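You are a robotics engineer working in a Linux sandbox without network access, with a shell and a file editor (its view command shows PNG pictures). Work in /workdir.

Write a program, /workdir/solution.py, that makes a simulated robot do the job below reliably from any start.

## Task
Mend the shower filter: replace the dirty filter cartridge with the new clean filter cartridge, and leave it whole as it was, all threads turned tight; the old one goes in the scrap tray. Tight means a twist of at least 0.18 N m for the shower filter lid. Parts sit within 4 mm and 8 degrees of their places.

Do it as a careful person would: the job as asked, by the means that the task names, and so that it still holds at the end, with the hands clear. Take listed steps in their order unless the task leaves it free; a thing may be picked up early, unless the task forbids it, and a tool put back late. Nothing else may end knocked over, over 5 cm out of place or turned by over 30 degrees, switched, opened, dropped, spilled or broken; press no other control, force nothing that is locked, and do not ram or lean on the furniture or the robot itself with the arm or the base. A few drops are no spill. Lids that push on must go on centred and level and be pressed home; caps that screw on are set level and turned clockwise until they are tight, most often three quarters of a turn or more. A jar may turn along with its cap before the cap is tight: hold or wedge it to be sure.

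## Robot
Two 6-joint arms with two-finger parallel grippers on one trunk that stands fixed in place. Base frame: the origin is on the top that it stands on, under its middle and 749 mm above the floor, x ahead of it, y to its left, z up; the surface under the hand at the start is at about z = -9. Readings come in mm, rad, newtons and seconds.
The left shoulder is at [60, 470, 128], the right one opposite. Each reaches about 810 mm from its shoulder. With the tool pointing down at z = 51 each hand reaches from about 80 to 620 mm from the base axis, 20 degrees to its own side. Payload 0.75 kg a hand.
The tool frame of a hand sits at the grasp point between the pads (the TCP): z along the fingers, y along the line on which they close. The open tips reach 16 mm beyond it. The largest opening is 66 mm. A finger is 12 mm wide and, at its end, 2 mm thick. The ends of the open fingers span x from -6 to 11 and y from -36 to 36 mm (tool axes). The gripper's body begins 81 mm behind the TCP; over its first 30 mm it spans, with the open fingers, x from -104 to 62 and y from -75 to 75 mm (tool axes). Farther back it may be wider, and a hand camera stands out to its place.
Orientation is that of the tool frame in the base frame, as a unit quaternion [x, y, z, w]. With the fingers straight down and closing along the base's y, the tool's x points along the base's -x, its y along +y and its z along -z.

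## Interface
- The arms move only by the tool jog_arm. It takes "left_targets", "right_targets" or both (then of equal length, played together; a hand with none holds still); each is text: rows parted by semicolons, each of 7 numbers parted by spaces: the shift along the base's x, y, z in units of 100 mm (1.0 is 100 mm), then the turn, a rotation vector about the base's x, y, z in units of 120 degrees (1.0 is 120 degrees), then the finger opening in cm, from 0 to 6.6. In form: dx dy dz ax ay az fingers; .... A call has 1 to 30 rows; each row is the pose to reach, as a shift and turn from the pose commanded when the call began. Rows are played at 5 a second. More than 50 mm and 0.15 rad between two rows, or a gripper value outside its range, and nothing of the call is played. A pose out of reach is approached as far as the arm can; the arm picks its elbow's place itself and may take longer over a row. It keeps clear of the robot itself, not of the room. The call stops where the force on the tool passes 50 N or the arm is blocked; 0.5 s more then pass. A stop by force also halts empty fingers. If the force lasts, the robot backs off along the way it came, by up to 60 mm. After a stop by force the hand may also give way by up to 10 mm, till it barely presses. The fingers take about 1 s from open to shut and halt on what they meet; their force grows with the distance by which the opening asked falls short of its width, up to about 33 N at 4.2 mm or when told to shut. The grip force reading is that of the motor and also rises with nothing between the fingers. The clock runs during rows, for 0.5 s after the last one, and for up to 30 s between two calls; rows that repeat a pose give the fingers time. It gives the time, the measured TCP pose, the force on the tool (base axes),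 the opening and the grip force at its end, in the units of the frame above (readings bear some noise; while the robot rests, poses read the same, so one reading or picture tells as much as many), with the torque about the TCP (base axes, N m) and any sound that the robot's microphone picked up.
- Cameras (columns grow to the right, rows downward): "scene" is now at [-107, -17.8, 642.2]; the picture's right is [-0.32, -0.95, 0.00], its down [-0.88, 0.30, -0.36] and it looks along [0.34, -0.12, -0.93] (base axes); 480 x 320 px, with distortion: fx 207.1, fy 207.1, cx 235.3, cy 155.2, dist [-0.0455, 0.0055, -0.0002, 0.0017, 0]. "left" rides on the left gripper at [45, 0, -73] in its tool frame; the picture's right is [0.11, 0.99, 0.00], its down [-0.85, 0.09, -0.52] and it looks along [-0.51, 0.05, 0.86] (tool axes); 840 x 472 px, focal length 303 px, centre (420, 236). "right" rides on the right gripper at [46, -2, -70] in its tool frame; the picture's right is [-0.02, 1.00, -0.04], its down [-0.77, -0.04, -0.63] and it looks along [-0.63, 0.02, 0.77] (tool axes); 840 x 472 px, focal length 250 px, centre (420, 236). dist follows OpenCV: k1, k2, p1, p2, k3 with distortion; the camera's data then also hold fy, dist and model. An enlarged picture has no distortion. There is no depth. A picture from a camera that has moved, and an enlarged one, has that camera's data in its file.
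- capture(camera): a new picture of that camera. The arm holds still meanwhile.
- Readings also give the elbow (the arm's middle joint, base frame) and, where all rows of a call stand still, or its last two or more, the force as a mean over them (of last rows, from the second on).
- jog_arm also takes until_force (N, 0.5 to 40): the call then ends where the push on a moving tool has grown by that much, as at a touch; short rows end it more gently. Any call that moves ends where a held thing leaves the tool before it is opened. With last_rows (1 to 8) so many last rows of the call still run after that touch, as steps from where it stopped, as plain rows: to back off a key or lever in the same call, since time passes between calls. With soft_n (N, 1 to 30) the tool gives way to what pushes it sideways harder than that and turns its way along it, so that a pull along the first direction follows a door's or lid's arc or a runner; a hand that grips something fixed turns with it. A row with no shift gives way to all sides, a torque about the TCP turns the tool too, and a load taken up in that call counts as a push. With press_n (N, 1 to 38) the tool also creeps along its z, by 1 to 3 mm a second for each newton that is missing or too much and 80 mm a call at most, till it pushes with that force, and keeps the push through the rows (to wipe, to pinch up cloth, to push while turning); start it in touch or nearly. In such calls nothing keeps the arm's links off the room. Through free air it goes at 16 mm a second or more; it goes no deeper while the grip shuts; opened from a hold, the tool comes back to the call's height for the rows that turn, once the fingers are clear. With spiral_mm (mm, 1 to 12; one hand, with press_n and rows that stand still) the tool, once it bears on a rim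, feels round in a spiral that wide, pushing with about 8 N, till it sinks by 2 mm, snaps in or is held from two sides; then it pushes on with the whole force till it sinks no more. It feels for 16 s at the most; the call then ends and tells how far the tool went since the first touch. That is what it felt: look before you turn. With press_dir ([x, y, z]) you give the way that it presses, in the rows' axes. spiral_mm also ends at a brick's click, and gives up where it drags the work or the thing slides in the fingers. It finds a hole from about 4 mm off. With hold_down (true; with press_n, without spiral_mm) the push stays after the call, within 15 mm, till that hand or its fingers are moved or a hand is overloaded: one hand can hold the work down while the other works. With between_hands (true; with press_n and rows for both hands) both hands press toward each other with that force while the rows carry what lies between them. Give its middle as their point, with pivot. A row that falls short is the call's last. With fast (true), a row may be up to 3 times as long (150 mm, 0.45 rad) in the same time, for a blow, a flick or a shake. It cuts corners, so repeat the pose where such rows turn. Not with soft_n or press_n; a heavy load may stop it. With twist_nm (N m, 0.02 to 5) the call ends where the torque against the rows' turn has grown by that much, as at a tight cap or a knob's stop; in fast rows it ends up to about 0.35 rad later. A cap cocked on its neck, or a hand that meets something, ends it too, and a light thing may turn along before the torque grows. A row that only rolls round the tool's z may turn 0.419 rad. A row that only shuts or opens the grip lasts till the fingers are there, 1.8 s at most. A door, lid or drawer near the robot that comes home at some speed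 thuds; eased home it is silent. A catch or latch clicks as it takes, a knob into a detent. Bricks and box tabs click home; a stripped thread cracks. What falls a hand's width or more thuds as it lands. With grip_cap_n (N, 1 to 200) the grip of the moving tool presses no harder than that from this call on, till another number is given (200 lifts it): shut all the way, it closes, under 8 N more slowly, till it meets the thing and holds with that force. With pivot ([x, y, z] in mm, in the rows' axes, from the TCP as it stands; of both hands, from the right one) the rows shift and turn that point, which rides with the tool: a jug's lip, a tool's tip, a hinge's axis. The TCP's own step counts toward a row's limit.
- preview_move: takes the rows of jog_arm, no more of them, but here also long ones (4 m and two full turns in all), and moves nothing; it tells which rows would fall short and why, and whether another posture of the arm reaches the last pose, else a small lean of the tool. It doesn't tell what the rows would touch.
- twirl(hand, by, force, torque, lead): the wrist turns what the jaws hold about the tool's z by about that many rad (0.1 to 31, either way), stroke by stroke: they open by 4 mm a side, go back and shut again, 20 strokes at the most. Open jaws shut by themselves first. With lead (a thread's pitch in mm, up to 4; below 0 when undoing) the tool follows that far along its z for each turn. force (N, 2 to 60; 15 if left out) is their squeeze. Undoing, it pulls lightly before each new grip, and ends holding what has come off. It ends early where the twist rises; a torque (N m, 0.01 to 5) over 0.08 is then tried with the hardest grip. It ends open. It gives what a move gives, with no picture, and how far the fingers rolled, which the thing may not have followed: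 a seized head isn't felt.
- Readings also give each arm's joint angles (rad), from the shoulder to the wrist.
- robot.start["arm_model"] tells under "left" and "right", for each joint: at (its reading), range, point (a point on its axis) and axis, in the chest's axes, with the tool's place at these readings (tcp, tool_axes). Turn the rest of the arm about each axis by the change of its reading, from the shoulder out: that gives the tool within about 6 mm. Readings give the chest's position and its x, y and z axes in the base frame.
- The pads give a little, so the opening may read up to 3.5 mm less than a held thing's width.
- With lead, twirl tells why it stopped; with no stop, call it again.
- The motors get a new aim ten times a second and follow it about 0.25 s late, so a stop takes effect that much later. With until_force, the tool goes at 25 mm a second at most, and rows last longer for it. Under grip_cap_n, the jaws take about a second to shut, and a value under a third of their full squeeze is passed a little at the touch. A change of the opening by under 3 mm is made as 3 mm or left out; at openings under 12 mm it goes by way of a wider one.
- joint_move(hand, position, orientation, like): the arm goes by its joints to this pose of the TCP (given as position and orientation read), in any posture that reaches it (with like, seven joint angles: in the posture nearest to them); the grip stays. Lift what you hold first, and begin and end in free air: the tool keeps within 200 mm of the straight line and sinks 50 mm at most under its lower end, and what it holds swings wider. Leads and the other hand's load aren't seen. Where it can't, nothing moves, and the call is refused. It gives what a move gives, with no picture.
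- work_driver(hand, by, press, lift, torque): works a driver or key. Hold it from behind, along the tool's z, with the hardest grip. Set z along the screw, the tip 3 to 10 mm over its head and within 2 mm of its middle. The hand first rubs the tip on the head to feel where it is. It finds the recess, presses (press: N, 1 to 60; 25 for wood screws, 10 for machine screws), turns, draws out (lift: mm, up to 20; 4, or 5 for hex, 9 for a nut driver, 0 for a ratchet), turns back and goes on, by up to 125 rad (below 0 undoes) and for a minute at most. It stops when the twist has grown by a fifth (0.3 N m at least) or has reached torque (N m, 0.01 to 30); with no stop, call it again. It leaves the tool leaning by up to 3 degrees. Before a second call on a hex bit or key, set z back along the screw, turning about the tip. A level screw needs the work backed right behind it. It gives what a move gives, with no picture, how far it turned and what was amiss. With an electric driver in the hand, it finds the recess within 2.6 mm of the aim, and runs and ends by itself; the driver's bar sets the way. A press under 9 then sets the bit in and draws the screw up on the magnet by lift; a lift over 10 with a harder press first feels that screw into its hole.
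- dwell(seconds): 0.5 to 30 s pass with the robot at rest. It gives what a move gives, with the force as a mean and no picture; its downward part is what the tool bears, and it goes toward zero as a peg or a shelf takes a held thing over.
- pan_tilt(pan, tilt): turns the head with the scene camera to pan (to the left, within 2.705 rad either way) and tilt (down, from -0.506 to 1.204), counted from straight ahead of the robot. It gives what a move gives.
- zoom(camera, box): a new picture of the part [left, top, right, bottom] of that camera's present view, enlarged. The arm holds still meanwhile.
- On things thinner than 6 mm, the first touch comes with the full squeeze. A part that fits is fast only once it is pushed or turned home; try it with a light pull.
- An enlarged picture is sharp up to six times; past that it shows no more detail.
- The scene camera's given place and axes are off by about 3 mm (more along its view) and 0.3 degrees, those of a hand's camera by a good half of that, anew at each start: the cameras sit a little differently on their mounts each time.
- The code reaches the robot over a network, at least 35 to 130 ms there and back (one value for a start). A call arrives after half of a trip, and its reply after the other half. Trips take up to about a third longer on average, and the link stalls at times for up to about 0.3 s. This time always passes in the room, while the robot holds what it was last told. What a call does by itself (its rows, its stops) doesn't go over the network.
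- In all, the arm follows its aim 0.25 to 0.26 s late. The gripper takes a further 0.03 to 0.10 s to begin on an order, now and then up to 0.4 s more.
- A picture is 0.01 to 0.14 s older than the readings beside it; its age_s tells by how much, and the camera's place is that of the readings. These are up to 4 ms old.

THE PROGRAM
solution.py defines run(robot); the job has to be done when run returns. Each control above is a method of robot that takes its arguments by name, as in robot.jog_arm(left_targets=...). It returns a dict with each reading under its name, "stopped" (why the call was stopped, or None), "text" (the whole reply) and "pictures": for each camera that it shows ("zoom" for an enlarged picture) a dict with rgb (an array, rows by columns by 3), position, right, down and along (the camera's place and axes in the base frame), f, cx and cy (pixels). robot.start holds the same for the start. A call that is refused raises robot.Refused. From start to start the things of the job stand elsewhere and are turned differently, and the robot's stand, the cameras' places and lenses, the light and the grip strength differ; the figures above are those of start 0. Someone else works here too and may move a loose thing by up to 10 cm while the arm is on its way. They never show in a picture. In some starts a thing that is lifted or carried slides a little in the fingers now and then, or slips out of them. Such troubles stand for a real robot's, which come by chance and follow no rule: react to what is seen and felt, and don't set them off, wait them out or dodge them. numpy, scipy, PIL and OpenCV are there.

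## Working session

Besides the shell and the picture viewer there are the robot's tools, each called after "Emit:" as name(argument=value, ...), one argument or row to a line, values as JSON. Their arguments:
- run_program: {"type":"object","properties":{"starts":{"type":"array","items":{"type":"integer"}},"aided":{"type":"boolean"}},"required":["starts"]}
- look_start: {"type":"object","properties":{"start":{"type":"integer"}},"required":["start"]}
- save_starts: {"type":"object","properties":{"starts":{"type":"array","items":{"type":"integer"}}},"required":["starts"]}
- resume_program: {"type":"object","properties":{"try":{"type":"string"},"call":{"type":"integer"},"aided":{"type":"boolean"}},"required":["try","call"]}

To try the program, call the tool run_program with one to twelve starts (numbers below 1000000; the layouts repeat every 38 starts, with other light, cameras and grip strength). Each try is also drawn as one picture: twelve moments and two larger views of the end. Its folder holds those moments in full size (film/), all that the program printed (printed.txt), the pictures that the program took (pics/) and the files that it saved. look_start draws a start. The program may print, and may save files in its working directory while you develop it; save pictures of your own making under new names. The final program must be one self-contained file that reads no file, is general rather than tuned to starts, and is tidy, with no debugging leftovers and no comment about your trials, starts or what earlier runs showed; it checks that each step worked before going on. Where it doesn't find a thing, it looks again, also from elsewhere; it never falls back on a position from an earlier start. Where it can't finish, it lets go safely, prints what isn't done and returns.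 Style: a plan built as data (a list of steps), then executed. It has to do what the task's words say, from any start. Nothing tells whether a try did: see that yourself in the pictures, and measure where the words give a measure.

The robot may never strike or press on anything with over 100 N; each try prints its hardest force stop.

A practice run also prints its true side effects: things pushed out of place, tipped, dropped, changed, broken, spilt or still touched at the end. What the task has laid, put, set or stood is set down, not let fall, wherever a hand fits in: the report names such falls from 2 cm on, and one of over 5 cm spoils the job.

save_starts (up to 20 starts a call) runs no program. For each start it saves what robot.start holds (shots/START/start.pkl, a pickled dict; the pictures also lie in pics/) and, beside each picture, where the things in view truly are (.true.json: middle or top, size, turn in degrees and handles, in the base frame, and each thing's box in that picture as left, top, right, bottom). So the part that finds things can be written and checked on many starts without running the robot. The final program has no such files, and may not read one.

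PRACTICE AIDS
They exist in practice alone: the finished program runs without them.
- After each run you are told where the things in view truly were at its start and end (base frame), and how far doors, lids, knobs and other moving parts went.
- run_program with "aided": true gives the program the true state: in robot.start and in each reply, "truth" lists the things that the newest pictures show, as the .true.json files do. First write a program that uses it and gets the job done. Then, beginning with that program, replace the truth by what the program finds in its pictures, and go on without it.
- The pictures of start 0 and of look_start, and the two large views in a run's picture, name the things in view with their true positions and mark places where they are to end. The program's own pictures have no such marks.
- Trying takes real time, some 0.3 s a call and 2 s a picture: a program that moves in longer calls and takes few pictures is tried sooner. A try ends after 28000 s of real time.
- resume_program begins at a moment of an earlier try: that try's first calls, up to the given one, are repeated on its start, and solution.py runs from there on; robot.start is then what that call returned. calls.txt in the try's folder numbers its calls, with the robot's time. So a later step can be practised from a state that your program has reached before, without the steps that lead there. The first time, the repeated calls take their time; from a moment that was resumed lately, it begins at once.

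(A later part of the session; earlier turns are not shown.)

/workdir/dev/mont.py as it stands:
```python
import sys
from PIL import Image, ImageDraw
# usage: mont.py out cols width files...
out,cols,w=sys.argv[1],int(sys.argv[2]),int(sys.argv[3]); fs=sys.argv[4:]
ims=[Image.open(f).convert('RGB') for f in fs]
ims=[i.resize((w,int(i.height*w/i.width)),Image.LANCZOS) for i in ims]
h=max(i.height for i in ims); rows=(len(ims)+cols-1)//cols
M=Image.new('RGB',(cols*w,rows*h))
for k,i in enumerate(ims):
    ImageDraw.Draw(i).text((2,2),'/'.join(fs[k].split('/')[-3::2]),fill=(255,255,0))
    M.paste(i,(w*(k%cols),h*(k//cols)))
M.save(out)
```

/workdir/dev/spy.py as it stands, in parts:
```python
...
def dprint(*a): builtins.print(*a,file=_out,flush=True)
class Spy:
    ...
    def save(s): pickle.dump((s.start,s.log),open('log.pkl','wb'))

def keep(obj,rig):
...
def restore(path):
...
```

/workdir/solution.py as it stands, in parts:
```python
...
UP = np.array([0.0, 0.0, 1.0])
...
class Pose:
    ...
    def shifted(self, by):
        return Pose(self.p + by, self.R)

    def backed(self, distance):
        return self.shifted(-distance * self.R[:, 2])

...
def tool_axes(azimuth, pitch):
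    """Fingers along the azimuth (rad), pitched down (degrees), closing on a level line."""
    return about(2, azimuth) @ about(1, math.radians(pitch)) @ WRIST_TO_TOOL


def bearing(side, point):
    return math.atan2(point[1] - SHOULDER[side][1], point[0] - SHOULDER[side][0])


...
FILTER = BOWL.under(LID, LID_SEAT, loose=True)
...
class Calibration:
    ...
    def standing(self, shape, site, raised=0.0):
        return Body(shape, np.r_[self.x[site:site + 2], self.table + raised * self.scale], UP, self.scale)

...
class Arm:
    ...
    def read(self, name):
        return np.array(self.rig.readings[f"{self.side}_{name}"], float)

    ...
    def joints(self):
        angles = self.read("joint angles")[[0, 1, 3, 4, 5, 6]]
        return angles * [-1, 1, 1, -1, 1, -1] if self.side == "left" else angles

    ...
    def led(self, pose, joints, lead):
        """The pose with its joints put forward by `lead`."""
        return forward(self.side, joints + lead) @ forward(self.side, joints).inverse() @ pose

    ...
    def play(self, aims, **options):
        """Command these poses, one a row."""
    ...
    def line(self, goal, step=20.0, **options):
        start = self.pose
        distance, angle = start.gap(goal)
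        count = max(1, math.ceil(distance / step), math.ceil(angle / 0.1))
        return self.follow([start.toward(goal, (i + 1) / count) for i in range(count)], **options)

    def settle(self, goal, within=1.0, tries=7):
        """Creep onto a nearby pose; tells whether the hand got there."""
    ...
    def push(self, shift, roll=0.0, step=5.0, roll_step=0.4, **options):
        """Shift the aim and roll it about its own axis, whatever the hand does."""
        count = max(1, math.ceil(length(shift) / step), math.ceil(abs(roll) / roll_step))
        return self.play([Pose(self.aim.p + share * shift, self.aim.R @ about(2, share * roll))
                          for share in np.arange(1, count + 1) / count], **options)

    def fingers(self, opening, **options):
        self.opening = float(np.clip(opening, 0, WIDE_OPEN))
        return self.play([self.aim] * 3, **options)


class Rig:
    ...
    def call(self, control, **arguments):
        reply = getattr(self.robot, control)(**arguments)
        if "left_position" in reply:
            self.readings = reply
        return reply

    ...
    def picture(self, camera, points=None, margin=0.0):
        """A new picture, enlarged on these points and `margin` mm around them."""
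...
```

```bash
cd /workdir && R=$(ls -d runs/* | tail -1); cat $R/out.txt | cut -c1-200; python dev/mont.py dev/v.png 3 600 $(ls $R/pics/*.png | tail -10 | head -9)
```

```text
1 jog_a  L n2 d(-1.8 1.8 -20.8) r1 -> (206.0 44.1 137.4) q6 -0.03 F(1 -1 4) Tz -0.08 w65.9 g0
2 jog_a  L n2 d(-0.8 0.6 -1.4) r0 -> (205.5 45.6 134.6) q6 -0.03 F(-1 4 -0) Tz -0.06 w65.9 g0
3 jog_a  L n2 d(0.2 -1.3 4.9) r1 -> (206.2 45.3 134.8) q6 -0.02 F(2 -4 2) Tz -0.07 w65.9 g0
4 jog_a  L n2 d(-0.6 -0.9 4.2) r1 -> (205.5 44.7 134.7) q6 -0.02 F(-0 -1 -3) Tz 0.04 w65.9 g0
5 jog_a  L n2 d(-0.2 0.7 1.9) r0 -> (205.8 44.1 135.5) q6 -0.02 F(2 -8 -1) Tz 0.10 w65.9 g0
6 jog_a  L n6 d(-0.4 0.9 -31.5) r1 -> (206.7 43.8 117.0) q6 -0.02 F(1 -2 4) Tz 0.10 w65.9 g0
7 jog_a  L n2 d(-1.2 0.9 -6.0) r1 -> (206.2 45.4 110.1) q6 -0.03 F(1 -2 5) Tz 0.08 w65.9 g0
8 jog_a  L n2 d(0.1 -3.2 3.7) r0 -> (205.5 45.7 109.9) q6 -0.03 F(-2 8 -0) Tz 0.12 w65.9 g0
9 jog_a  L n2 d(0.0 -0.9 1.1) r0 -> (205.6 45.5 110.4) q6 -0.03 F(-3 11 -2) Tz 0.10 w65.9 g0
10 jog_a  L n3 d(0.0 0.0 0.0) r0 -> (205.2 45.4 110.4) q6 -0.03 F(-3 10 0) Tz -0.09 w36.5 g33
11 captu camera=left
12 zoom camera=scene
13 jog_a  L n2 d(0.0 0.0 5.0) r0 -> (205.1 45.0 113.0) q6 -0.03 F(-2 10 -4) Tz -0.08 w36.5 g34 | dirty 200,39,68 y76 t0
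14 jog_a  L n2 d(0.0 0.0 5.0) r0 -> (205.0 45.3 115.8) q6 -0.03 F(-2 7 -4) Tz -0.08 w36.5 g33 | dirty 200,39,71 y76 t0
15 jog_a  L n2 d(0.0 0.0 5.0) r0 -> (204.5 46.1 118.0) q6 -0.03 F(-1 5 -5) Tz -0.12 w36.5 g34 | dirty 199,41,73 y76 t1
16 jog_a  L n2 d(0.0 0.0 5.0) r0 -> (205.1 44.9 123.8) q6 -0.03 F(-2 6 -5) Tz -0.06 w36.5 g33 | dirty 200,39,79 y76 t1
17 jog_a  L n2 d(0.0 0.0 5.0) r0 -> (204.8 45.5 125.8) q6 -0.03 F(0 2 -5) Tz -0.07 w36.5 g33 | dirty 199,40,81 y76 t1
18 jog_a  L n2 d(0.0 0.0 5.0) r0 -> (205.4 44.1 131.5) q6 -0.03 F(0 4 -5) Tz -0.12 w36.5 g33 | dirty 200,39,86 y76 t1
19 captu camera=right
20 jog_a  L n6 d(0.0 0.0 30.0) r0 -> (205.5 43.9 158.7) q6 -0.03 F(1 0 -6) Tz -0.08 w36.5 g33 | dirty 200,39,114 y76 t1
21 captu camera=right
22 jog_a  L n9 d(0.0 0.0 45.0) r0 -> (206.0 40.9 206.8) q6 -0.03 F(-2 5 -6) Tz -0.06 w36.5 g33 | dirty 200,36,162 y76 t1
23 captu camera=right
24 captu camera=left
25 zoom camera=scene
26 jog_a  L n3 d(-0.0 0.2 23.9) r1 -> (204.8 42.8 238.3) q6 -0.03 F(-4 13 -8) Tz 0.09 w36.5 g33 | dirty 199,38,193 y76 t1
27 zoom camera=left
28 jog_a  L n4 d(5.3 4.6 -39.0) r2 -> (206.3 42.1 193.7) q6 -0.03 F(5 -15 3) Tz -0.05 w36.5 g34 | dirty 201,36,149 y76 t0
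29 jog_a  L n2 d(1.0 3.1 2.2) r1 -> (208.5 45.2 195.0) q6 -0.03 F(3 -11 1) Tz 0.05 w36.5 g33 | dirty 203,39,150 y77 t0
30 jog_a  L n2 d(-2.4 -2.2 3.4) r1 -> (208.5 45.9 195.4) q6 -0.03 F(1 -1 -4) Tz -0.04 w36.5 g33 | dirty 203,40,150 y77 t0
31 jog_a  L n2 d(-2.7 -1.2 1.2) r0 -> (207.4 45.5 198.1) q6 -0.03 F(3 -6 -2) Tz 0.06 w36.5 g33 | dirty 202,39,153 y77 t1
32 jog_a  L n2 d(0.3 -1.4 -8.0) r1 -> (206.5 45.2 198.2) q6 -0.03 F(0 1 -1) Tz -0.04 w36.5 g33
33 jog_a  L n2 d(2.6 0.4 -2.2) r1 -> (206.2 45.7 197.4) q6 -0.03 F(-4 8 -3) Tz 0.11 w36.5 g33 | dirty 201,40,152 y77 t1
34 jog_a  L n2 d(2.8 -0.1 -1.4) r0 -> (208.5 45.1 195.2) q6 -0.03 F(-4 12 -6) Tz -0.10 w36.5 g33 | dirty 203,39,150 y77 t0
35 jog_a  L n13 d(-1.7 0.6 -62.1) r0 -> (208.6 43.8 137.4) q6 -0.03 F(1 -2 3) Tz 0.09 w36.2 g32 | housi 201,39,41 y76 t0 | dirty 203,37,92 y77 t1
36 captu camera=right
37 jog_a  L n2 d(0.0 0.0 -4.0) r0 -> (208.5 44.2 133.1) q6 -0.03 F(-1 -1 4) Tz 0.03 w36.2 g33 | dirty 203,37,88 y77 t1
38 jog_a  L n2 d(0.0 0.0 -4.0) r0 -> (208.2 44.8 129.5) q6 -0.03 F(0 -2 4) Tz 0.08 w36.2 g33 | dirty 203,38,84 y77 t1
39 jog_a  L n2 d(0.0 0.0 -4.0) r0 -> (208.7 44.2 126.0) q6 -0.03 F(-0 -2 4) Tz 0.07 w36.2 g33 | dirty 203,37,81 y77 t1
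40 jog_a  L n2 d(0.0 0.0 -4.0) r0 -> (208.2 44.6 121.5) q6 -0.03 F(1 -3 3) Tz 0.08 w36.2 g33 | dirty 203,38,76 y77 t1
41 jog_a  L n2 d(0.0 0.0 -4.0) r0 -> (208.7 43.8 118.9) q6 -0.03 F(2 -3 5) Tz 0.03 w36.2 g33 | dirty 203,37,74 y77 t1
42 jog_a  L n2 d(0.0 0.0 -4.0) r0 -> (207.5 45.1 114.1) q6 -0.03 F(-0 -2 4) Tz 0.10 w36.2 g33 | dirty 202,39,69 y77 t1
43 jog_a  L n2 d(0.0 0.0 -4.0) r0 -> (207.5 45.3 111.4) q6 -0.03 F(0 -3 5) Tz 0.06 w36.2 g33 | dirty 202,39,66 y77 t1
44 jog_a  L n2 d(0.0 0.0 -4.0) r0 -> (207.6 45.5 110.4) q6 -0.03 F(-1 0 8) Tz 0.05 w36.2 g33
45 captu camera=right
46 jog_a  L n3 d(0.0 0.0 0.0) r0 -> (207.4 45.0 110.3) q6 -0.03 F(0 -3 0) Tz 0.01 w65.9 g0 | dirty 201,39,65 y77 t0
47 jog_a  L n12 d(0.0 0.0 60.0) r0 -> (207.7 47.4 149.9) q6 -0.03 F(0 1 -5) Tz -0.01 w65.9 g0
```

View /workdir/dev/v.png

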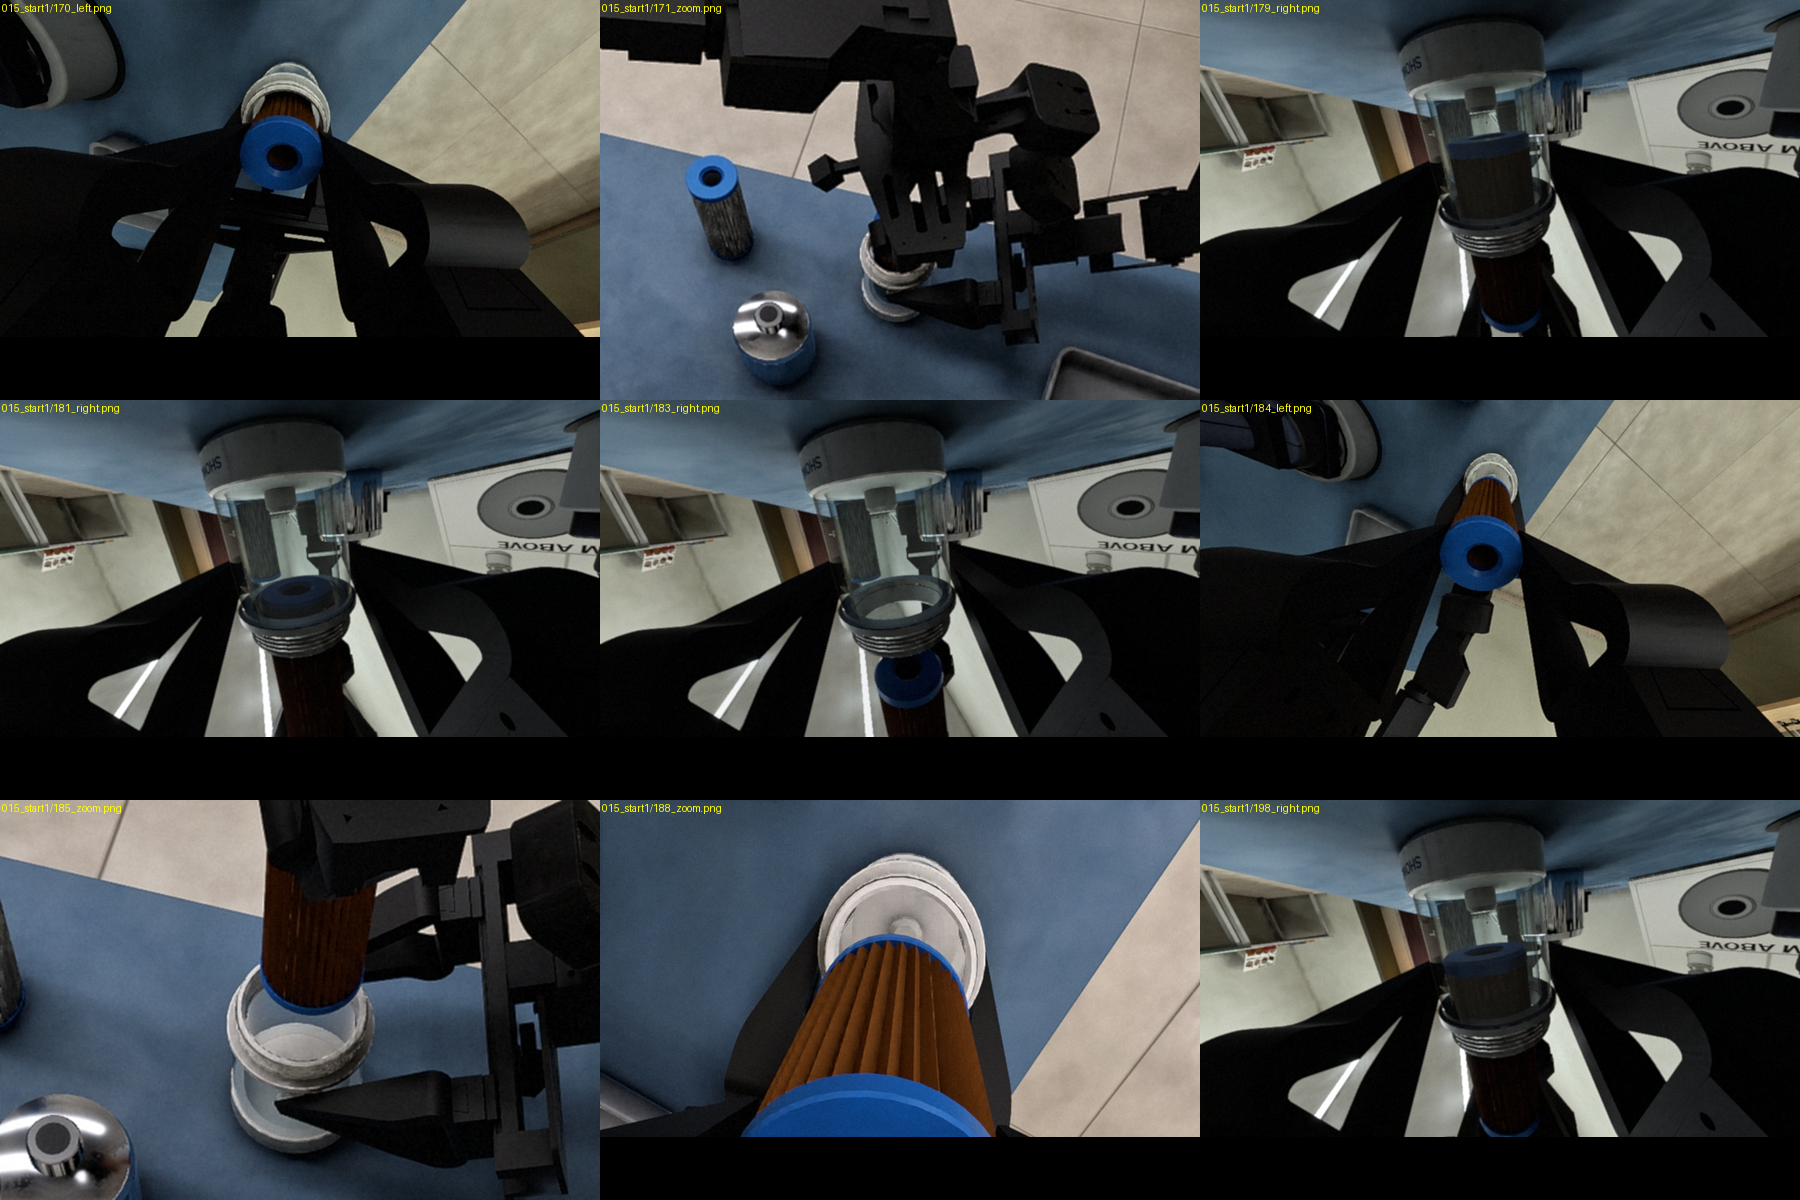

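```bash
cd /workdir && cat > dev/exp4.py <<'EOF'
def run(robot):
    robot=Spy(robot)
    try: main(robot)
    finally: robot.save()
def main(robot):
    rig,sf,sc=restore('/workdir/runs/015_start1/state.pkl'); rig.robot=robot; L,R=rig.arms['left'],rig.arms['right']; cal=rig.calibration
    F=lambda:cal.standing(FILTER,sf); s=cal.scale
    dprint(F().foot,cal.table,s)
    off=F().foot-[200,39,-1]
    az=bearing('left',F().foot); Rt=tool_axes(az,90); G=Pose(np.array([129,126,-1+70*s+5])+off,Rt)
    L.line(G.backed(90)); L.line(G.backed(20)); L.settle(G.backed(20),2); L.line(G,step=5); L.settle(G); L.fingers(0)
    L.line(G.backed(135)); N=Pose(F().top+UP*5,Rt); L.line(N.backed(62))
    for o in ([0,0,0],[2,0,0],[0,2,0],[-3,0,0],[0,-3,0],[4,0,0],[0,4,0],[0,0,0]):
        dprint('offset',o)
        L.settle(N.backed(22).shifted(o),1.3)
        L.push(-UP*25,step=3); L.push(-UP*10,step=3)
    rig.picture('right')
    keep((rig,sf,sc),rig)
EOF
cat src/[a-e]_*.py dev/spy.py dev/exp4.py > solution.py; tail -1 runs/015_start1/calls.txt
```

```text
175 216.2 s jog_arm
```

Emit:
resume_program(
  try="015_start1",
  call=175,
  aided=true,
)

```text
start 1: the program ran to its end; ended at 304 s after 70 calls; force stops 0; side effects: sf body is still touched; sf lid is still touched; picture: runs/016_start1/film.png
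truly, at the start (base frame, mm): shower filter housing middle [200.0, 39.0, 41.0], turned 75.0 degrees; clean filter cartridge middle [222.0, 189.0, 50.0], turned 126.0 degrees; shower filter lid middle [200.0, 39.0, 108.0], turned -173.0 degrees; dirty filter cartridge middle [200.0, 39.0, 65.0], turned 75.0 degrees; scrap tray top [88.0, -157.0, 3.0], turned 80.0 degrees; scrap tray middle [88.0, -157.0, 13.0], turned 80.0 degrees
truly, at the end (base frame, mm): shower filter housing middle [200.0, 39.0, 42.0], turned 77.0 degrees; clean filter cartridge middle [222.0, 189.0, 50.0], turned 126.0 degrees; shower filter lid middle [203.0, 34.0, 122.0], turned 77.0 degrees; dirty filter cartridge middle [200.0, 39.0, 67.0], turned 78.0 degrees; scrap tray top [88.0, -157.0, 3.0], turned 80.0 degrees; scrap tray middle [88.0, -157.0, 13.0], turned 80.0 degrees; leaflet middle [-220.0, 69.0, 132.0], turned 72.0 degrees
```

```bash
cd /workdir && R=$(ls -d runs/* | tail -1); cat $R/out.txt | cut -c1-200 | grep -B3 -E "offset|captu" | sed 's/| dirty.*//'; head -1 $R/out.txt; tail -1 $R/calls.txt
```

```text
7 jog_a  L n3 d(0.0 0.0 0.0) r0 -> (134.5 132.3 75.6) q6 0.09 F(1 -1 4) Tz 0.01 w19.5 g33 | lid 129,125,37 y84 t0
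8 jog_a  L n8 d(-0.2 -1.7 144.1) r1 -> (134.9 130.2 205.3) q6 0.08 F(-0 1 -7) Tz 0.12 w19.5 g33 | lid 129,124,167 y84 t0
9 jog_a  L n7 d(73.9 -83.9 3.2) r1 -> (202.4 48.7 214.7) q6 -0.02 F(-5 12 -6) Tz 0.12 w19.5 g33 | lid 197,43,176 y85 t0
offset [0, 0, 0]
--
11 jog_a  L n2 d(-4.9 0.5 -2.1) r1 -> (205.4 44.1 170.4) q6 -0.03 F(1 -2 3) Tz -0.05 w19.5 g33 | lid 200,38,132 y84 t0
12 jog_a  L n9 d(0.0 0.0 -25.0) r0 -> (206.1 43.5 154.0) q6 -0.03 F(1 -4 15) Tz 0.10 w19.5 g33 | housi 201,39,41 y76 t1 | lid 201,38,115 y83 t1 
13 jog_a  L n4 d(0.0 0.0 -10.0) r0 -> (206.2 43.8 153.9) q6 -0.03 F(2 -1 24) Tz 0.03 w19.5 g33
offset [2, 0, 0]
--
20 jog_a  L n2 d(-0.6 2.0 -1.7) r1 -> (207.0 44.1 172.1) q6 -0.03 F(2 -4 2) Tz -0.12 w19.5 g33 | lid 202,37,133 y83 t3
21 jog_a  L n9 d(0.0 0.0 -25.0) r0 -> (207.0 42.9 159.5) q6 -0.03 F(3 -8 15) Tz -0.09 w19.5 g33 | housi 201,39,42 y77 t2 | lid 202,36,121 y82 t0 
22 jog_a  L n4 d(0.0 0.0 -10.0) r0 -> (207.6 42.7 159.2) q6 -0.03 F(2 -5 23) Tz 0.01 w19.5 g33 | lid 202,36,120 y82 t0
offset [0, 2, 0]
--
29 jog_a  L n2 d(0.8 1.7 -3.8) r1 -> (204.9 47.1 170.5) q6 -0.03 F(0 3 1) Tz -0.01 w19.5 g33 | lid 201,37,131 y79 t7 
30 jog_a  L n9 d(0.0 0.0 -25.0) r0 -> (206.4 41.8 161.1) q6 -0.03 F(3 -8 18) Tz 0.02 w19.5 g33 | housi 200,39,42 y77 t3 | lid 202,33,122 y78 t4 
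31 jog_a  L n4 d(0.0 0.0 -10.0) r0 -> (207.1 40.0 160.4) q6 -0.03 F(3 -7 29) Tz -0.01 w19.5 g33 | housi 200,38,42 y77 t2 | lid 202,31,122 y78 t3
offset [-3, 0, 0]
--
36 jog_a  L n2 d(1.4 -0.5 7.8) r1 -> (202.1 46.2 169.6) q6 -0.02 F(0 1 -5) Tz -0.06 w19.5 g33 | lid 198,37,131 y78 t6 
37 jog_a  L n9 d(0.0 0.0 -25.0) r0 -> (204.3 42.2 161.6) q6 -0.02 F(2 -9 9) Tz -0.05 w19.5 g34 | housi 201,38,43 y77 t4 | lid 201,32,123 y78 t6 
38 jog_a  L n4 d(0.0 0.0 -10.0) r0 -> (204.6 41.9 161.2) q6 -0.02 F(2 -6 16) Tz -0.06 w19.5 g33 
offset [0, -3, 0]
--
44 jog_a  L n2 d(1.1 1.5 -2.2) r0 -> (205.2 41.2 172.1) q6 -0.03 F(4 -11 2) Tz -0.12 w19.5 g33 | lid 201,33,134 y77 t3 
45 jog_a  L n9 d(0.0 0.0 -25.0) r0 -> (205.2 42.4 160.8) q6 -0.02 F(1 -6 14) Tz -0.01 w19.5 g33 | housi 202,38,43 y77 t4 | lid 201,34,122 y78 t3 
46 jog_a  L n4 d(0.0 0.0 -10.0) r0 -> (205.4 42.0 160.5) q6 -0.02 F(1 -4 20) Tz 0.00 w19.5 g33 | housi 202,38,42 y77 t3 | lid 201,33,122 y78 t3 
offset [4, 0, 0]
--
53 jog_a  L n2 d(-1.6 1.2 -2.8) r1 -> (210.2 46.0 172.7) q6 -0.04 F(1 1 1) Tz -0.12 w19.5 g33 | lid 205,38,134 y78 t1
54 jog_a  L n9 d(0.0 0.0 -25.0) r0 -> (209.9 44.9 160.0) q6 -0.04 F(2 -3 15) Tz -0.09 w19.5 g33 | housi 202,38,42 y77 t3 | lid 205,37,121 y78 t2 
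55 jog_a  L n4 d(0.0 0.0 -10.0) r0 -> (210.3 45.0 159.9) q6 -0.04 F(2 -2 26) Tz -0.02 w19.5 g33 | housi 203,38,42 y77 t2 | lid 206,37,121 y78 t2 
offset [0, 4, 0]
--
59 jog_a  L n2 d(4.7 -2.9 -6.7) r0 -> (205.6 49.7 171.5) q6 -0.03 F(-0 -2 1) Tz 0.08 w19.5 g33 | lid 201,41,133 y77 t3
60 jog_a  L n9 d(0.0 0.0 -25.0) r0 -> (207.6 46.3 160.3) q6 -0.03 F(0 -4 12) Tz 0.11 w19.5 g33 | housi 199,39,42 y77 t3 | lid 203,38,122 y77 t3 
61 jog_a  L n4 d(0.0 0.0 -10.0) r0 -> (207.8 46.8 160.3) q6 -0.03 F(2 -4 22) Tz 0.03 w19.5 g33
offset [0, 0, 0]
--
67 jog_a  L n2 d(-3.8 -2.1 2.4) r1 -> (206.1 45.7 171.9) q6 -0.03 F(2 -5 -2) Tz 0.04 w19.5 g33 | lid 201,38,133 y77 t1
68 jog_a  L n9 d(0.0 0.0 -25.0) r0 -> (207.3 43.1 160.5) q6 -0.03 F(4 -10 8) Tz 0.11 w19.5 g33 | housi 199,39,42 y77 t3 | lid 202,35,122 y77 t2 
69 jog_a  L n4 d(0.0 0.0 -10.0) r0 -> (207.5 43.2 160.2) q6 -0.03 F(2 -4 15) Tz 0.07 w19.5 g33 | housi 200,39,42 y77 t2 | lid 203,34,122 y77 t3 
70 captu camera=right
[199.71  37.9   -7.04] -7.044296543801398 1.0790796745375624
245 304.4 s capture
```

```bash
cd /workdir && sed -n 13,26p runs/016_start1/out.txt | cut -c1-180; grep -v jog runs/016_start1/calls.txt | tail -3; sed -n 186,190p runs/016_start1/calls.txt
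```

```text
11 jog_a  L n2 d(-4.9 0.5 -2.1) r1 -> (205.4 44.1 170.4) q6 -0.03 F(1 -2 3) Tz -0.05 w19.5 g33 | lid 200,38,132 y84 t0
12 jog_a  L n9 d(0.0 0.0 -25.0) r0 -> (206.1 43.5 154.0) q6 -0.03 F(1 -4 15) Tz 0.10 w19.5 g33 | housi 201,39,41 y76 t1 | lid 201,38,115 y83 t1 | dirty 201,38,65 y78 t1
13 jog_a  L n4 d(0.0 0.0 -10.0) r0 -> (206.2 43.8 153.9) q6 -0.03 F(2 -1 24) Tz 0.03 w19.5 g33
offset [2, 0, 0]
14 jog_a  L n2 d(5.5 -0.7 13.4) r2 -> (206.4 43.1 154.1) q6 -0.03 F(-4 10 7) Tz -0.04 w19.5 g33
15 jog_a  L n2 d(0.9 2.4 22.5) r2 -> (205.5 45.3 154.8) q6 -0.04 F(-2 -3 -8) Tz 0.09 w19.5 g33 | housi 200,39,42 y76 t0 | lid 200,39,116 y83 t0 | dirty 201,39,66 y78 t0
16 jog_a  L n2 d(1.5 0.9 16.0) r2 -> (209.6 49.1 172.0) q6 -0.04 F(-0 -0 -6) Tz -0.04 w19.5 g33 | housi 200,39,44 y76 t1 | lid 205,42,133 y83 t1 | dirty 201,39,68 y78 t1
17 jog_a  L n2 d(-6.0 -4.0 -4.5) r1 -> (207.9 46.3 172.2) q6 -0.03 F(-0 4 -5) Tz -0.08 w19.5 g33 | lid 203,39,133 y83 t2 | dirty 200,39,68 y78 t1
18 jog_a  L n2 d(-0.7 -0.7 -3.6) r0 -> (208.1 43.4 172.1) q6 -0.03 F(1 -2 0) Tz -0.10 w19.5 g33 | lid 204,36,133 y83 t3
19 jog_a  L n2 d(-0.8 1.4 -2.6) r1 -> (208.0 42.9 172.1) q6 -0.03 F(3 -4 1) Tz -0.11 w19.5 g33 | lid 203,35,133 y83 t3
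20 jog_a  L n2 d(-0.6 2.0 -1.7) r1 -> (207.0 44.1 172.1) q6 -0.03 F(2 -4 2) Tz -0.12 w19.5 g33 | lid 202,37,133 y83 t3
21 jog_a  L n9 d(0.0 0.0 -25.0) r0 -> (207.0 42.9 159.5) q6 -0.03 F(3 -8 15) Tz -0.09 w19.5 g33 | housi 201,39,42 y77 t2 | lid 202,36,121 y82 t0 | dirty 201,39,66 y78 t2
22 jog_a  L n4 d(0.0 0.0 -10.0) r0 -> (207.6 42.7 159.2) q6 -0.03 F(2 -5 23) Tz 0.01 w19.5 g33 | lid 202,36,120 y82 t0
offset [0, 2, 0]
164 202.8 s capture
173 210.8 s capture
245 304.4 s capture
186 232.8 s jog_arm
187 235.2 s jog_arm
188 236.6 s jog_arm
189 237.6 s jog_arm
190 238.6 s jog_arm
```

```bash
cd /workdir && cat > dev/exp4.py <<'EOF'
def run(robot):
    robot=Spy(robot)
    try: main(robot)
    finally: robot.save()
def main(robot):
    rig,sf,sc=restore('/workdir/runs/015_start1/state.pkl'); rig.robot=robot; L,R=rig.arms['left'],rig.arms['right']; cal=rig.calibration
    F=lambda:cal.standing(FILTER,sf); s=cal.scale
    off=F().foot-[200,39,-1]
    az=bearing('left',F().foot); Rt=tool_axes(az,90); G=Pose(np.array([129,126,-1+70*s+5])+off,Rt)
    L.line(G.backed(90)); L.line(G.backed(20)); L.settle(G.backed(20),2); L.line(G,step=5); L.settle(G); L.fingers(0)
    L.line(G.backed(135)); N=Pose(F().top+UP*5,Rt); L.line(N.backed(62))
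    L.settle(N.backed(20).shifted([2,2,0]),1.0)
    for i in range(3): L.push(-UP*4,step=2)
    r=L.play([L.aim]*3,press_n=8,spiral_mm=5); dprint(r['text'][-400:])
    rig.picture('right')
    for k in range(5):
        L.push(0*UP,2.7-L.joints[5]-0*5.4) if k==0 else [L.push(-UP*.9/6.283*2,.9) for i in range(6)]
        rig.picture('right')
        L.fingers(40); L.push(0*UP,-5.4); L.fingers(0)
    keep((rig,sf,sc),rig)
EOF
cat src/[a-e]_*.py dev/spy.py dev/exp4.py > solution.py
```

```text
(no output)
```

Emit:
resume_program(
  try="015_start1",
  call=175,
  aided=true,
)

```text
start 1: the program ran to its end; ended at 327 s after 68 calls; force stops 1, the hardest at 50 N; side effects: sf body is still touched; picture: runs/017_start1/film.png
truly, at the start (base frame, mm): shower filter housing middle [200.0, 39.0, 41.0], turned 75.0 degrees; clean filter cartridge middle [222.0, 189.0, 50.0], turned 126.0 degrees; shower filter lid middle [200.0, 39.0, 108.0], turned -173.0 degrees; dirty filter cartridge middle [200.0, 39.0, 65.0], turned 75.0 degrees; scrap tray top [88.0, -157.0, 3.0], turned 80.0 degrees; scrap tray middle [88.0, -157.0, 13.0], turned 80.0 degrees
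truly, at the end (base frame, mm): shower filter housing middle [206.0, 38.0, 49.0], turned 81.0 degrees; clean filter cartridge middle [222.0, 189.0, 50.0], turned 126.0 degrees; shower filter lid middle [198.0, 81.0, 107.0], turned 126.0 degrees; dirty filter cartridge middle [203.0, 56.0, 67.0], turned 73.0 degrees; scrap tray top [88.0, -157.0, 3.0], turned 80.0 degrees; scrap tray middle [88.0, -157.0, 13.0], turned 80.0 degrees; leaflet middle [-220.0, 69.0, 132.0], turned 72.0 degrees
```

```bash
cd /workdir && R=$(ls -d runs/* | tail -1); cat $R/out.txt | sed 's/| dirty.*//' | cut -c1-300 | tail -n +10
```

```text
10 jog_a  L n3 d(0.0 0.0 0.0) r0 -> (133.9 130.1 77.0) q6 0.09 F(-0 1 0) Tz 0.06 w19.5 g32 | lid 128,125,37 y84 t1
11 jog_a  L n8 d(0.8 5.7 137.8) r1 -> (133.4 131.5 208.3) q6 0.08 F(-1 0 -5) Tz 0.02 w19.5 g33 | lid 127,128,169 y84 t1
12 jog_a  L n7 d(74.1 -85.3 -0.0) r1 -> (205.8 44.0 215.8) q6 -0.02 F(-5 12 -6) Tz 0.10 w19.5 g33 | lid 200,40,176 y84 t1 
13 jog_a  L n4 d(1.2 4.0 -50.2) r1 -> (206.9 46.4 162.9) q6 -0.03 F(1 -8 2) Tz 0.08 w19.5 g33 | lid 201,42,123 y84 t1 
14 jog_a  L n2 d(0.9 -0.8 12.6) r1 -> (207.0 48.8 164.4) q6 -0.04 F(-1 0 -5) Tz 0.11 w19.5 g33 | lid 202,45,125 y84 t1
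15 jog_a  L n2 d(-1.5 -1.8 4.4) r1 -> (207.2 48.5 169.0) q6 -0.04 F(1 -1 -5) Tz -0.11 w19.5 g33 | lid 202,44,129 y84 t1
16 jog_a  L n2 d(-1.3 -2.4 -6.2) r1 -> (207.9 47.9 171.6) q6 -0.03 F(-3 10 -5) Tz -0.04 w19.5 g33 | lid 203,44,132 y84 t1
17 jog_a  L n2 d(-0.8 -0.2 -4.0) r0 -> (208.1 46.6 171.6) q6 -0.03 F(-2 6 -1) Tz -0.11 w19.5 g33 | lid 203,42,132 y84 t1
18 jog_a  L n2 d(-0.9 0.8 -3.8) r1 -> (207.4 47.7 169.6) q6 -0.03 F(-2 8 -2) Tz 0.05 w19.5 g33 | lid 202,43,130 y84 t1 
19 jog_a  L n2 d(0.0 0.0 -4.0) r0 -> (208.0 45.7 167.7) q6 -0.03 F(0 0 2) Tz 0.11 w19.5 g33 | lid 203,41,128 y84 t1
20 jog_a  L n2 d(0.0 0.0 -4.0) r0 -> (208.3 44.7 165.3) q6 -0.03 F(1 -2 3) Tz 0.09 w19.5 g33 | lid 203,40,126 y84 t1
21 jog_a  L n2 d(0.0 0.0 -4.0) r0 -> (208.1 45.7 160.4) q6 -0.03 F(2 -4 6) Tz 0.04 w19.5 g33 | lid 203,41,121 y84 t1
22 jog_a press_n=8 spiral_mm=5 L n3 d(0.0 0.0 0.0) r0 -> (201.0 52.8 154.6) q6 -0.02 F(-2 5 7) Tz 0.14 w19.5 g33 {'the left tool went since the first touch': [-7.7, 7.8, -5.2]} | housi 199,40,43 y77 t5 | lid 196,46,116 y80 t5 
ripper_width: 54.4
right_grip_force: 31.7
right_joint angles: [1.098, 0.506, 0.0, 2.059, 2.218, 0.855, -2.676]
right_elbow: [149.9, -294.0, 361.1]
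left joints allow a turn about the tool's z of: [2.967, -2.967]
the left tool went since the first touch: [-7.7, 7.8, -5.2]
chest position: [0.0, -0.1, 128.0]
chest axes: [[1.0, 0.0, 0.0], [0.0, 1.0, 0.0], [0.0, 0.0, 1.0]]
head pan, tilt: [0.176, 1.178]
23 captu camera=right
24 jog_a  L n7 d(0.0 0.0 0.0) r154 -> (201.5 53.0 153.8) q6 -2.70 F(-3 6 5) Tz 0.10 w19.5 g33 | housi 199,40,43 y77 t3 | lid 198,44,115 y-73 t3 
25 captu camera=right | housi 199,40,42 y77 t3 | lid 198,44,115 y-74 t3
26 jog_a  L n3 d(0.0 0.0 0.0) r0 -> (206.2 55.9 152.8) q6 -2.71 F(1 3 6) Tz 0.10 w39.4 g0 | housi 198,40,42 y78 t2 | lid 197,41,114 y-75 t2 
27 jog_a  L n14 d(0.0 0.0 0.0) r51 -> (199.0 51.6 153.9) q6 2.67 F(-2 2 5) Tz -0.19 w39.7 g1 | housi 202,40,43 y83 t3 | lid 203,59,114 y161 t20 
28 jog_a  L n3 d(0.0 0.0 0.0) r0 -> (203.3 52.3 155.4) q6 2.68 F(0 -1 9) Tz -0.08 w0.0 g26 | housi 201,41,43 y83 t4 | lid 198,60,114 y162 t21 
29 jog_a  L n3 d(0.0 0.0 -0.3) r52 -> (201.7 53.0 155.3) q6 1.81 F(0 -3 10) Tz 0.12 w0.0 g26 | housi 202,40,42 y83 t3 | lid 200,59,114 y157 t20 
30 jog_a  L n3 d(0.0 0.0 -0.3) r52 -> (201.3 53.5 154.7) q6 0.91 F(2 -6 16) Tz 0.17 w0.0 g26 | lid 201,58,114 y157 t20 
31 jog_a  L n3 d(0.0 0.0 -0.3) r52 -> (199.1 52.9 154.5) q6 0.01 F(-0 -2 10) Tz 0.11 w0.0 g26
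32 jog_a  L n3 d(0.0 0.0 -0.3) r52 -> (194.9 52.2 153.8) q6 -0.90 F(-2 -2 11) Tz 0.13 w0.0 g26 | housi 204,39,42 y83 t1 | lid 204,55,113 y152 t18 
33 jog_a  L n3 d(0.0 0.0 -0.3) r52 -> (192.9 55.2 153.8) q6 -1.80 F(-8 12 10) Tz 0.15 w0.0 g25 | housi 204,39,41 y84 t0 | lid 206,53,113 y151 t17 
34 jog_a  L n3 d(0.0 0.0 -0.3) r52 -> (195.9 51.4 155.9) q6 -2.71 F(-3 1 12) Tz 0.06 w0.0 g26 | housi 204,39,41 y84 t1 | lid 209,43,117 y141 t6 
35 captu camera=right
36 jog_a  L n3 d(0.0 0.0 0.0) r0 -> (192.7 49.6 157.2) q6 -2.71 F(0 -2 0) Tz 0.06 w40.0 g0 STOP stopped in row 1 (left hand): the force on the tool passed its limit at 50 N (the readings are from after the stop); the commanded pose is now the measured one {'stops so far': '1, the hardest at 50 N', '
37 jog_a  L n14 d(0.0 0.0 0.0) r51 -> (186.4 42.7 157.1) q6 2.65 F(2 -14 5) Tz -0.24 w39.7 g0 {'stops so far': '1, the hardest at 50 N'} | housi 206,40,43 y82 t5 | lid 206,46,117 y145 t5 
38 jog_a  L n3 d(0.0 0.0 0.0) r0 -> (198.0 46.9 157.2) q6 2.66 F(5 -12 4) Tz -0.15 w0.0 g26 {'stops so far': '1, the hardest at 50 N'} | housi 204,41,44 y83 t8 | lid 201,51,117 y137 t9 
39 jog_a  L n3 d(0.0 0.0 -0.3) r52 -> (192.9 52.1 157.0) q6 1.78 F(-5 10 -3) Tz 0.09 w0.0 g26 {'stops so far': '1, the hardest at 50 N'} | housi 204,41,44 y83 t9 | lid 202,51,117 y134 t9 
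40 jog_a  L n3 d(0.0 0.0 -0.3) r52 -> (191.1 52.2 157.5) q6 0.90 F(-4 12 -3) Tz 0.14 w0.0 g26 {'stops so far': '1, the hardest at 50 N'} | housi 204,41,44 y83 t8 | lid 202,51,117 y134 t8 
41 jog_a  L n3 d(0.0 0.0 -0.3) r52 -> (194.7 48.8 156.2) q6 0.02 F(2 -5 3) Tz 0.08 w0.0 g26 {'stops so far': '1, the hardest at 50 N'} | housi 204,40,44 y83 t8 | lid 203,51,117 y134 t8
42 jog_a  L n3 d(0.0 0.0 -0.3) r52 -> (189.5 48.5 154.4) q6 -0.87 F(0 -11 5) Tz 0.12 w0.0 g26 {'stops so far': '1, the hardest at 50 N'} | housi 206,40,44 y83 t7 | lid 205,48,117 y133 t7 
43 jog_a  L n3 d(0.0 0.0 -0.3) r52 -> (188.8 48.5 154.9) q6 -1.78 F(2 -9 5) Tz 0.13 w0.0 g26 {'stops so far': '1, the hardest at 50 N'} | housi 207,39,43 y83 t6 | lid 207,46,117 y142 t6 
44 jog_a  L n3 d(0.0 0.0 -0.3) r52 -> (192.1 50.2 155.4) q6 -2.70 F(-0 -1 0) Tz 0.07 w0.0 g26 {'stops so far': '1, the hardest at 50 N'} | housi 207,39,43 y83 t5 | lid 207,46,117 y144 t5 
45 captu camera=right
46 jog_a  L n3 d(0.0 0.0 0.0) r0 -> (185.9 46.6 162.0) q6 -2.72 F(-2 -1 6) Tz 0.04 w39.7 g0 {'stops so far': '1, the hardest at 50 N'} | housi 208,38,43 y84 t4 | lid 211,50,119 y144 t14 
47 jog_a  L n14 d(0.0 0.0 0.0) r51 -> (191.5 45.6 153.5) q6 2.66 F(3 -13 3) Tz -0.13 w40.0 g0 {'stops so far': '1, the hardest at 50 N'} | housi 206,39,43 y84 t6 | lid 205,60,114 y153 t23 
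48 jog_a  L n3 d(0.0 0.0 0.0) r0 -> (190.4 46.4 153.2) q6 2.67 F(3 -8 2) Tz -0.01 w0.0 g25 {'stops so far': '1, the hardest at 50 N'} | lid 205,60,114 y154 t23 
49 jog_a  L n3 d(0.0 0.0 -0.3) r52 -> (190.9 51.8 154.2) q6 1.79 F(-5 11 -4) Tz 0.10 w0.0 g25 {'stops so far': '1, the hardest at 50 N'}
50 jog_a  L n3 d(0.0 0.0 -0.3) r52 -> (193.8 52.5 154.7) q6 0.91 F(-4 12 -4) Tz 0.06 w0.0 g25 {'stops so far': '1, the hardest at 50 N'}
51 jog_a  L n3 d(0.0 0.0 -0.3) r52 -> (195.1 48.7 154.3) q6 0.03 F(3 -7 2) Tz 0.08 w0.0 g25 {'stops so far': '1, the hardest at 50 N'} 
52 jog_a  L n3 d(0.0 0.0 -0.3) r52 -> (193.6 47.6 154.4) q6 -0.87 F(1 -9 7) Tz 0.11 w0.0 g25 {'stops so far': '1, the hardest at 50 N'} | housi 206,39,43 y84 t5 | lid 205,59,114 y157 t22
53 jog_a  L n3 d(0.0 0.0 -0.3) r52 -> (190.0 46.7 155.5) q6 -1.78 F(0 -8 6) Tz 0.09 w0.0 g25 {'stops so far': '1, the hardest at 50 N'} | housi 206,38,43 y84 t5 | lid 206,55,117 y153 t15 
54 jog_a  L n3 d(0.0 0.0 -0.3) r52 -> (192.3 47.8 155.1) q6 -2.71 F(1 -5 3) Tz 0.03 w0.0 g26 {'stops so far': '1, the hardest at 50 N'} | housi 207,39,43 y86 t2 | lid 208,42,117 y147 t2 
55 captu camera=right
56 jog_a  L n3 d(0.0 0.0 0.0) r0 -> (179.4 42.7 156.3) q6 -2.71 F(-4 -4 3) Tz 0.01 w39.0 g0 {'stops so far': '1, the hardest at 50 N'} | housi 209,39,44 y85 t6 | lid 210,47,117 y144 t6 
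57 jog_a  L n14 d(0.0 0.0 0.0) r51 -> (192.9 47.1 147.9) q6 2.66 F(4 -12 1) Tz -0.11 w40.0 g0 {'stops so far': '1, the hardest at 50 N'} | housi 202,40,48 y84 t23 | lid 196,68,116 y131 t23 
58 jog_a  L n3 d(0.0 0.0 0.0) r0 -> (192.2 47.0 148.2) q6 2.67 F(4 -13 1) Tz -0.06 w0.0 g26 {'stops so far': '1, the hardest at 50 N'}
59 jog_a  L n3 d(0.0 0.0 -0.3) r52 -> (190.6 50.4 154.0) q6 1.79 F(-4 10 -2) Tz 0.11 w0.0 g26 {'stops so far': '1, the hardest at 50 N'} | lid 197,68,116 y131 t23
60 jog_a  L n3 d(0.0 0.0 -0.3) r52 -> (191.5 51.0 154.0) q6 0.90 F(-3 6 -1) Tz 0.11 w0.0 g26 {'stops so far': '1, the hardest at 50 N'}
61 jog_a  L n3 d(0.0 0.0 -0.3) r52 -> (188.2 45.9 152.8) q6 0.02 F(1 -11 4) Tz 0.11 w0.0 g25 {'stops so far': '1, the hardest at 50 N'} | lid 197,68,116 y130 t23 
62 jog_a  L n3 d(0.0 0.0 -0.3) r52 -> (185.4 44.7 149.5) q6 -0.87 F(1 -15 2) Tz 0.15 w0.0 g26 {'stops so far': '1, the hardest at 50 N'} | housi 203,40,48 y84 t23 | lid 199,68,116 y136 t23 
63 jog_a  L n3 d(0.0 0.0 -0.3) r52 -> (189.0 46.5 147.8) q6 -1.78 F(2 -12 2) Tz 0.10 w0.0 g26 {'stops so far': '1, the hardest at 50 N'} | lid 198,68,116 y144 t23 
64 jog_a  L n3 d(0.0 0.0 -0.3) r52 -> (191.0 48.8 146.5) q6 -2.71 F(2 -9 -1) Tz 0.09 w0.0 g25 {'stops so far': '1, the hardest at 50 N'}
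65 captu camera=right
66 jog_a  L n3 d(0.0 0.0 0.0) r0 -> (179.0 42.7 147.0) q6 -2.71 F(-4 -1 -2) Tz -0.02 w39.0 g0 {'stops so far': '1, the hardest at 50 N'} | housi 208,39,48 y83 t27 | lid 203,72,114 y140 t27 
67 jog_a  L n14 d(0.0 0.0 0.0) r51 -> (191.3 47.2 146.6) q6 2.66 F(5 -12 0) Tz -0.08 w40.0 g0 {'stops so far': '1, the hardest at 50 N'} | housi 206,38,49 y81 t37 | lid 198,81,107 y126 t37 
68 jog_a  L n3 d(0.0 0.0 0.0) r0 -> (191.7 47.1 146.7) q6 2.67 F(3 -12 2) Tz -0.14 w0.0 g26 {'stops so far': '1, the hardest at 50 N'}
```

```bash
cd /workdir && cat > dev/exp4.py <<'EOF'
def run(robot):
    robot=Spy(robot)
    try: main(robot)
    finally: robot.save()
def nudge(A,dq,n=2):
    return A.play([A.led(A.aim,A.joints,np.radians(dq)*(i+1)/n) for i in range(n)])
def main(robot):
    rig,sf,sc=restore('/workdir/runs/015_start1/state.pkl'); rig.robot=robot; L,R=rig.arms['left'],rig.arms['right']; cal=rig.calibration
    F=lambda:cal.standing(FILTER,sf); s=cal.scale
    off=F().foot-[200,39,-1]
    R.push(-UP*15); 
    az=bearing('left',F().foot); Rt=tool_axes(az,90); G=Pose(np.array([129,126,-1+70*s+5])+off,Rt)
    L.line(G.backed(90)); L.line(G.backed(20)); L.settle(G.backed(20),2); L.line(G,step=5); L.settle(G); L.fingers(0)
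    L.line(G.backed(135)); N=Pose(F().top+UP*5,Rt); L.line(N.backed(62))
    L.settle(N.backed(17),.7)
    for i in range(6): nudge(L,[0,.3,0,0,0,0])
    R.push(-UP*0)
    rig.picture('right')
    if robot.T['lid']['centre'][2]>117: return
    for k in range(5):
        L.push(0*UP,2.7-L.joints[5]-0*5.4) if k==0 else [L.push(-UP*.9/6.283*2,.9) for i in range(6)]
        rig.picture('right'); R.push(-UP*0)
        L.fingers(66); L.push(0*UP,-5.4); L.fingers(0)
        if L.width<10: break
    keep((rig,sf,sc),rig)
EOF
cat src/[a-e]_*.py dev/spy.py dev/exp4.py > solution.py
```

```text
(no output)
```

Emit:
resume_program(
  try="015_start1",
  call=175,
  aided=true,
)

```text
start 1: the program ran to its end; ended at 245 s after 24 calls; force stops 0; side effects: sf body is still touched; sf lid is still touched; picture: runs/018_start1/film.png
truly, at the start (base frame, mm): shower filter housing middle [200.0, 39.0, 41.0], turned 75.0 degrees; clean filter cartridge middle [222.0, 189.0, 50.0], turned 126.0 degrees; shower filter lid middle [200.0, 39.0, 108.0], turned -173.0 degrees; dirty filter cartridge middle [200.0, 39.0, 65.0], turned 75.0 degrees; scrap tray top [88.0, -157.0, 3.0], turned 80.0 degrees; scrap tray middle [88.0, -157.0, 13.0], turned 80.0 degrees
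truly, at the end (base frame, mm): shower filter housing middle [202.0, 41.0, 41.0], turned 76.0 degrees; clean filter cartridge middle [222.0, 189.0, 50.0], turned 126.0 degrees; shower filter lid middle [200.0, 39.0, 121.0], turned 83.0 degrees; dirty filter cartridge middle [202.0, 41.0, 65.0], turned 77.0 degrees; scrap tray top [88.0, -157.0, 3.0], turned 80.0 degrees; scrap tray middle [88.0, -157.0, 13.0], turned 80.0 degrees; leaflet middle [-220.0, 69.0, 132.0], turned 72.0 degrees
```

```bash
cd /workdir && R=$(ls -d runs/* | tail -1); cat $R/out.txt | sed 's/| dirty.*//' | cut -c1-200 | sed '2,10d'
```

```text
1 jog_a  R n3 d(0.0 0.0 -15.0) r0 -> (187.5 37.2 47.2) q6 -2.71 F(-4 -9 9) Tz 0.08 w54.7 g32 | housi 202,41,41 y76 t1 
11 jog_a  L n2 d(-1.5 3.2 1.7) r0 -> (206.0 44.4 164.5) q6 -0.02 F(3 -8 2) Tz 0.09 w19.5 g33 | lid 200,39,126 y83 t0
12 jog_a  L n2 d(-0.7 0.6 2.5) r0 -> (205.9 44.2 164.4) q6 -0.03 F(3 -11 2) Tz 0.09 w19.5 g33
13 jog_a  L n2 d(-0.5 0.8 1.2) r0 -> (205.1 45.0 163.0) q6 -0.03 F(4 -14 1) Tz -0.06 w19.5 g33 | lid 200,40,124 y83 t0
14 jog_a  L n2 d(0.5 -1.6 4.9) r1 -> (205.1 45.7 164.2) q6 -0.03 F(3 -6 -2) Tz -0.13 w19.5 g33 | lid 200,40,126 y83 t0
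15 jog_a  L n2 d(-0.4 -1.3 0.7) r0 -> (205.1 45.7 164.2) q6 -0.03 F(1 -3 -4) Tz -0.10 w19.5 g33
16 jog_a  L n2 d(-0.6 -0.9 0.1) r0 -> (205.2 46.0 164.7) q6 -0.02 F(-0 3 -5) Tz -0.11 w19.5 g32
17 jog_a  L n2 d(0.1 -0.3 -2.4) r0 -> (205.3 45.5 165.1) q6 -0.02 F(-1 2 -4) Tz -0.10 w19.5 g33
18 jog_a  L n2 d(0.1 -0.3 -2.4) r0 -> (205.6 46.0 165.2) q6 -0.02 F(-2 6 -5) Tz -0.13 w19.5 g33 | lid 200,41,126 y83 t0
19 jog_a  L n2 d(0.1 -0.2 -2.4) r0 -> (205.8 45.1 165.5) q6 -0.02 F(-5 10 -4) Tz 0.02 w19.5 g33 | lid 200,40,127 y83 t0
20 jog_a  L n2 d(0.1 -0.2 -2.4) r0 -> (205.7 44.5 165.2) q6 -0.02 F(-4 10 -2) Tz -0.01 w19.5 g33 | lid 200,39,127 y83 t0
21 jog_a  L n2 d(0.1 -0.2 -2.4) r0 -> (205.6 44.4 163.5) q6 -0.02 F(-3 8 -2) Tz 0.04 w19.5 g33 | lid 200,39,125 y83 t0
22 jog_a  L n2 d(0.1 -0.2 -2.4) r0 -> (205.6 44.5 160.3) q6 -0.02 F(-3 11 -5) Tz 0.03 w19.5 g33 | lid 200,39,122 y83 t1
23 jog_a  R n1 d(0.0 0.0 0.0) r0 -> (187.8 38.0 47.1) q6 -2.71 F(-2 -6 7) Tz 0.07 w54.4 g32 | lid 200,39,121 y83 t1
24 captu camera=right
```

```bash
cd /workdir && python - <<'EOF'
s=open('dev/exp4.py').read()
s=s.replace("    L.settle(N.backed(17),.7)\n    for i in range(6): nudge(L,[0,.3,0,0,0,0])","""    for i in range(10): L.play([L.aim]*2)
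    for i in range(4): r=rig.call('dwell',seconds=1); dprint(r['left_position'],r['left_mean force'],r['left_wrist_torque'])
    L.settle(N.backed(17).shifted([2,2,0]),.7)
    for i in range(4): L.push(-UP*5)""")
open('dev/exp4.py','w').write(s)
EOF
cat src/[a-e]_*.py dev/spy.py dev/exp4.py > solution.py
```

```text
(no output)
```

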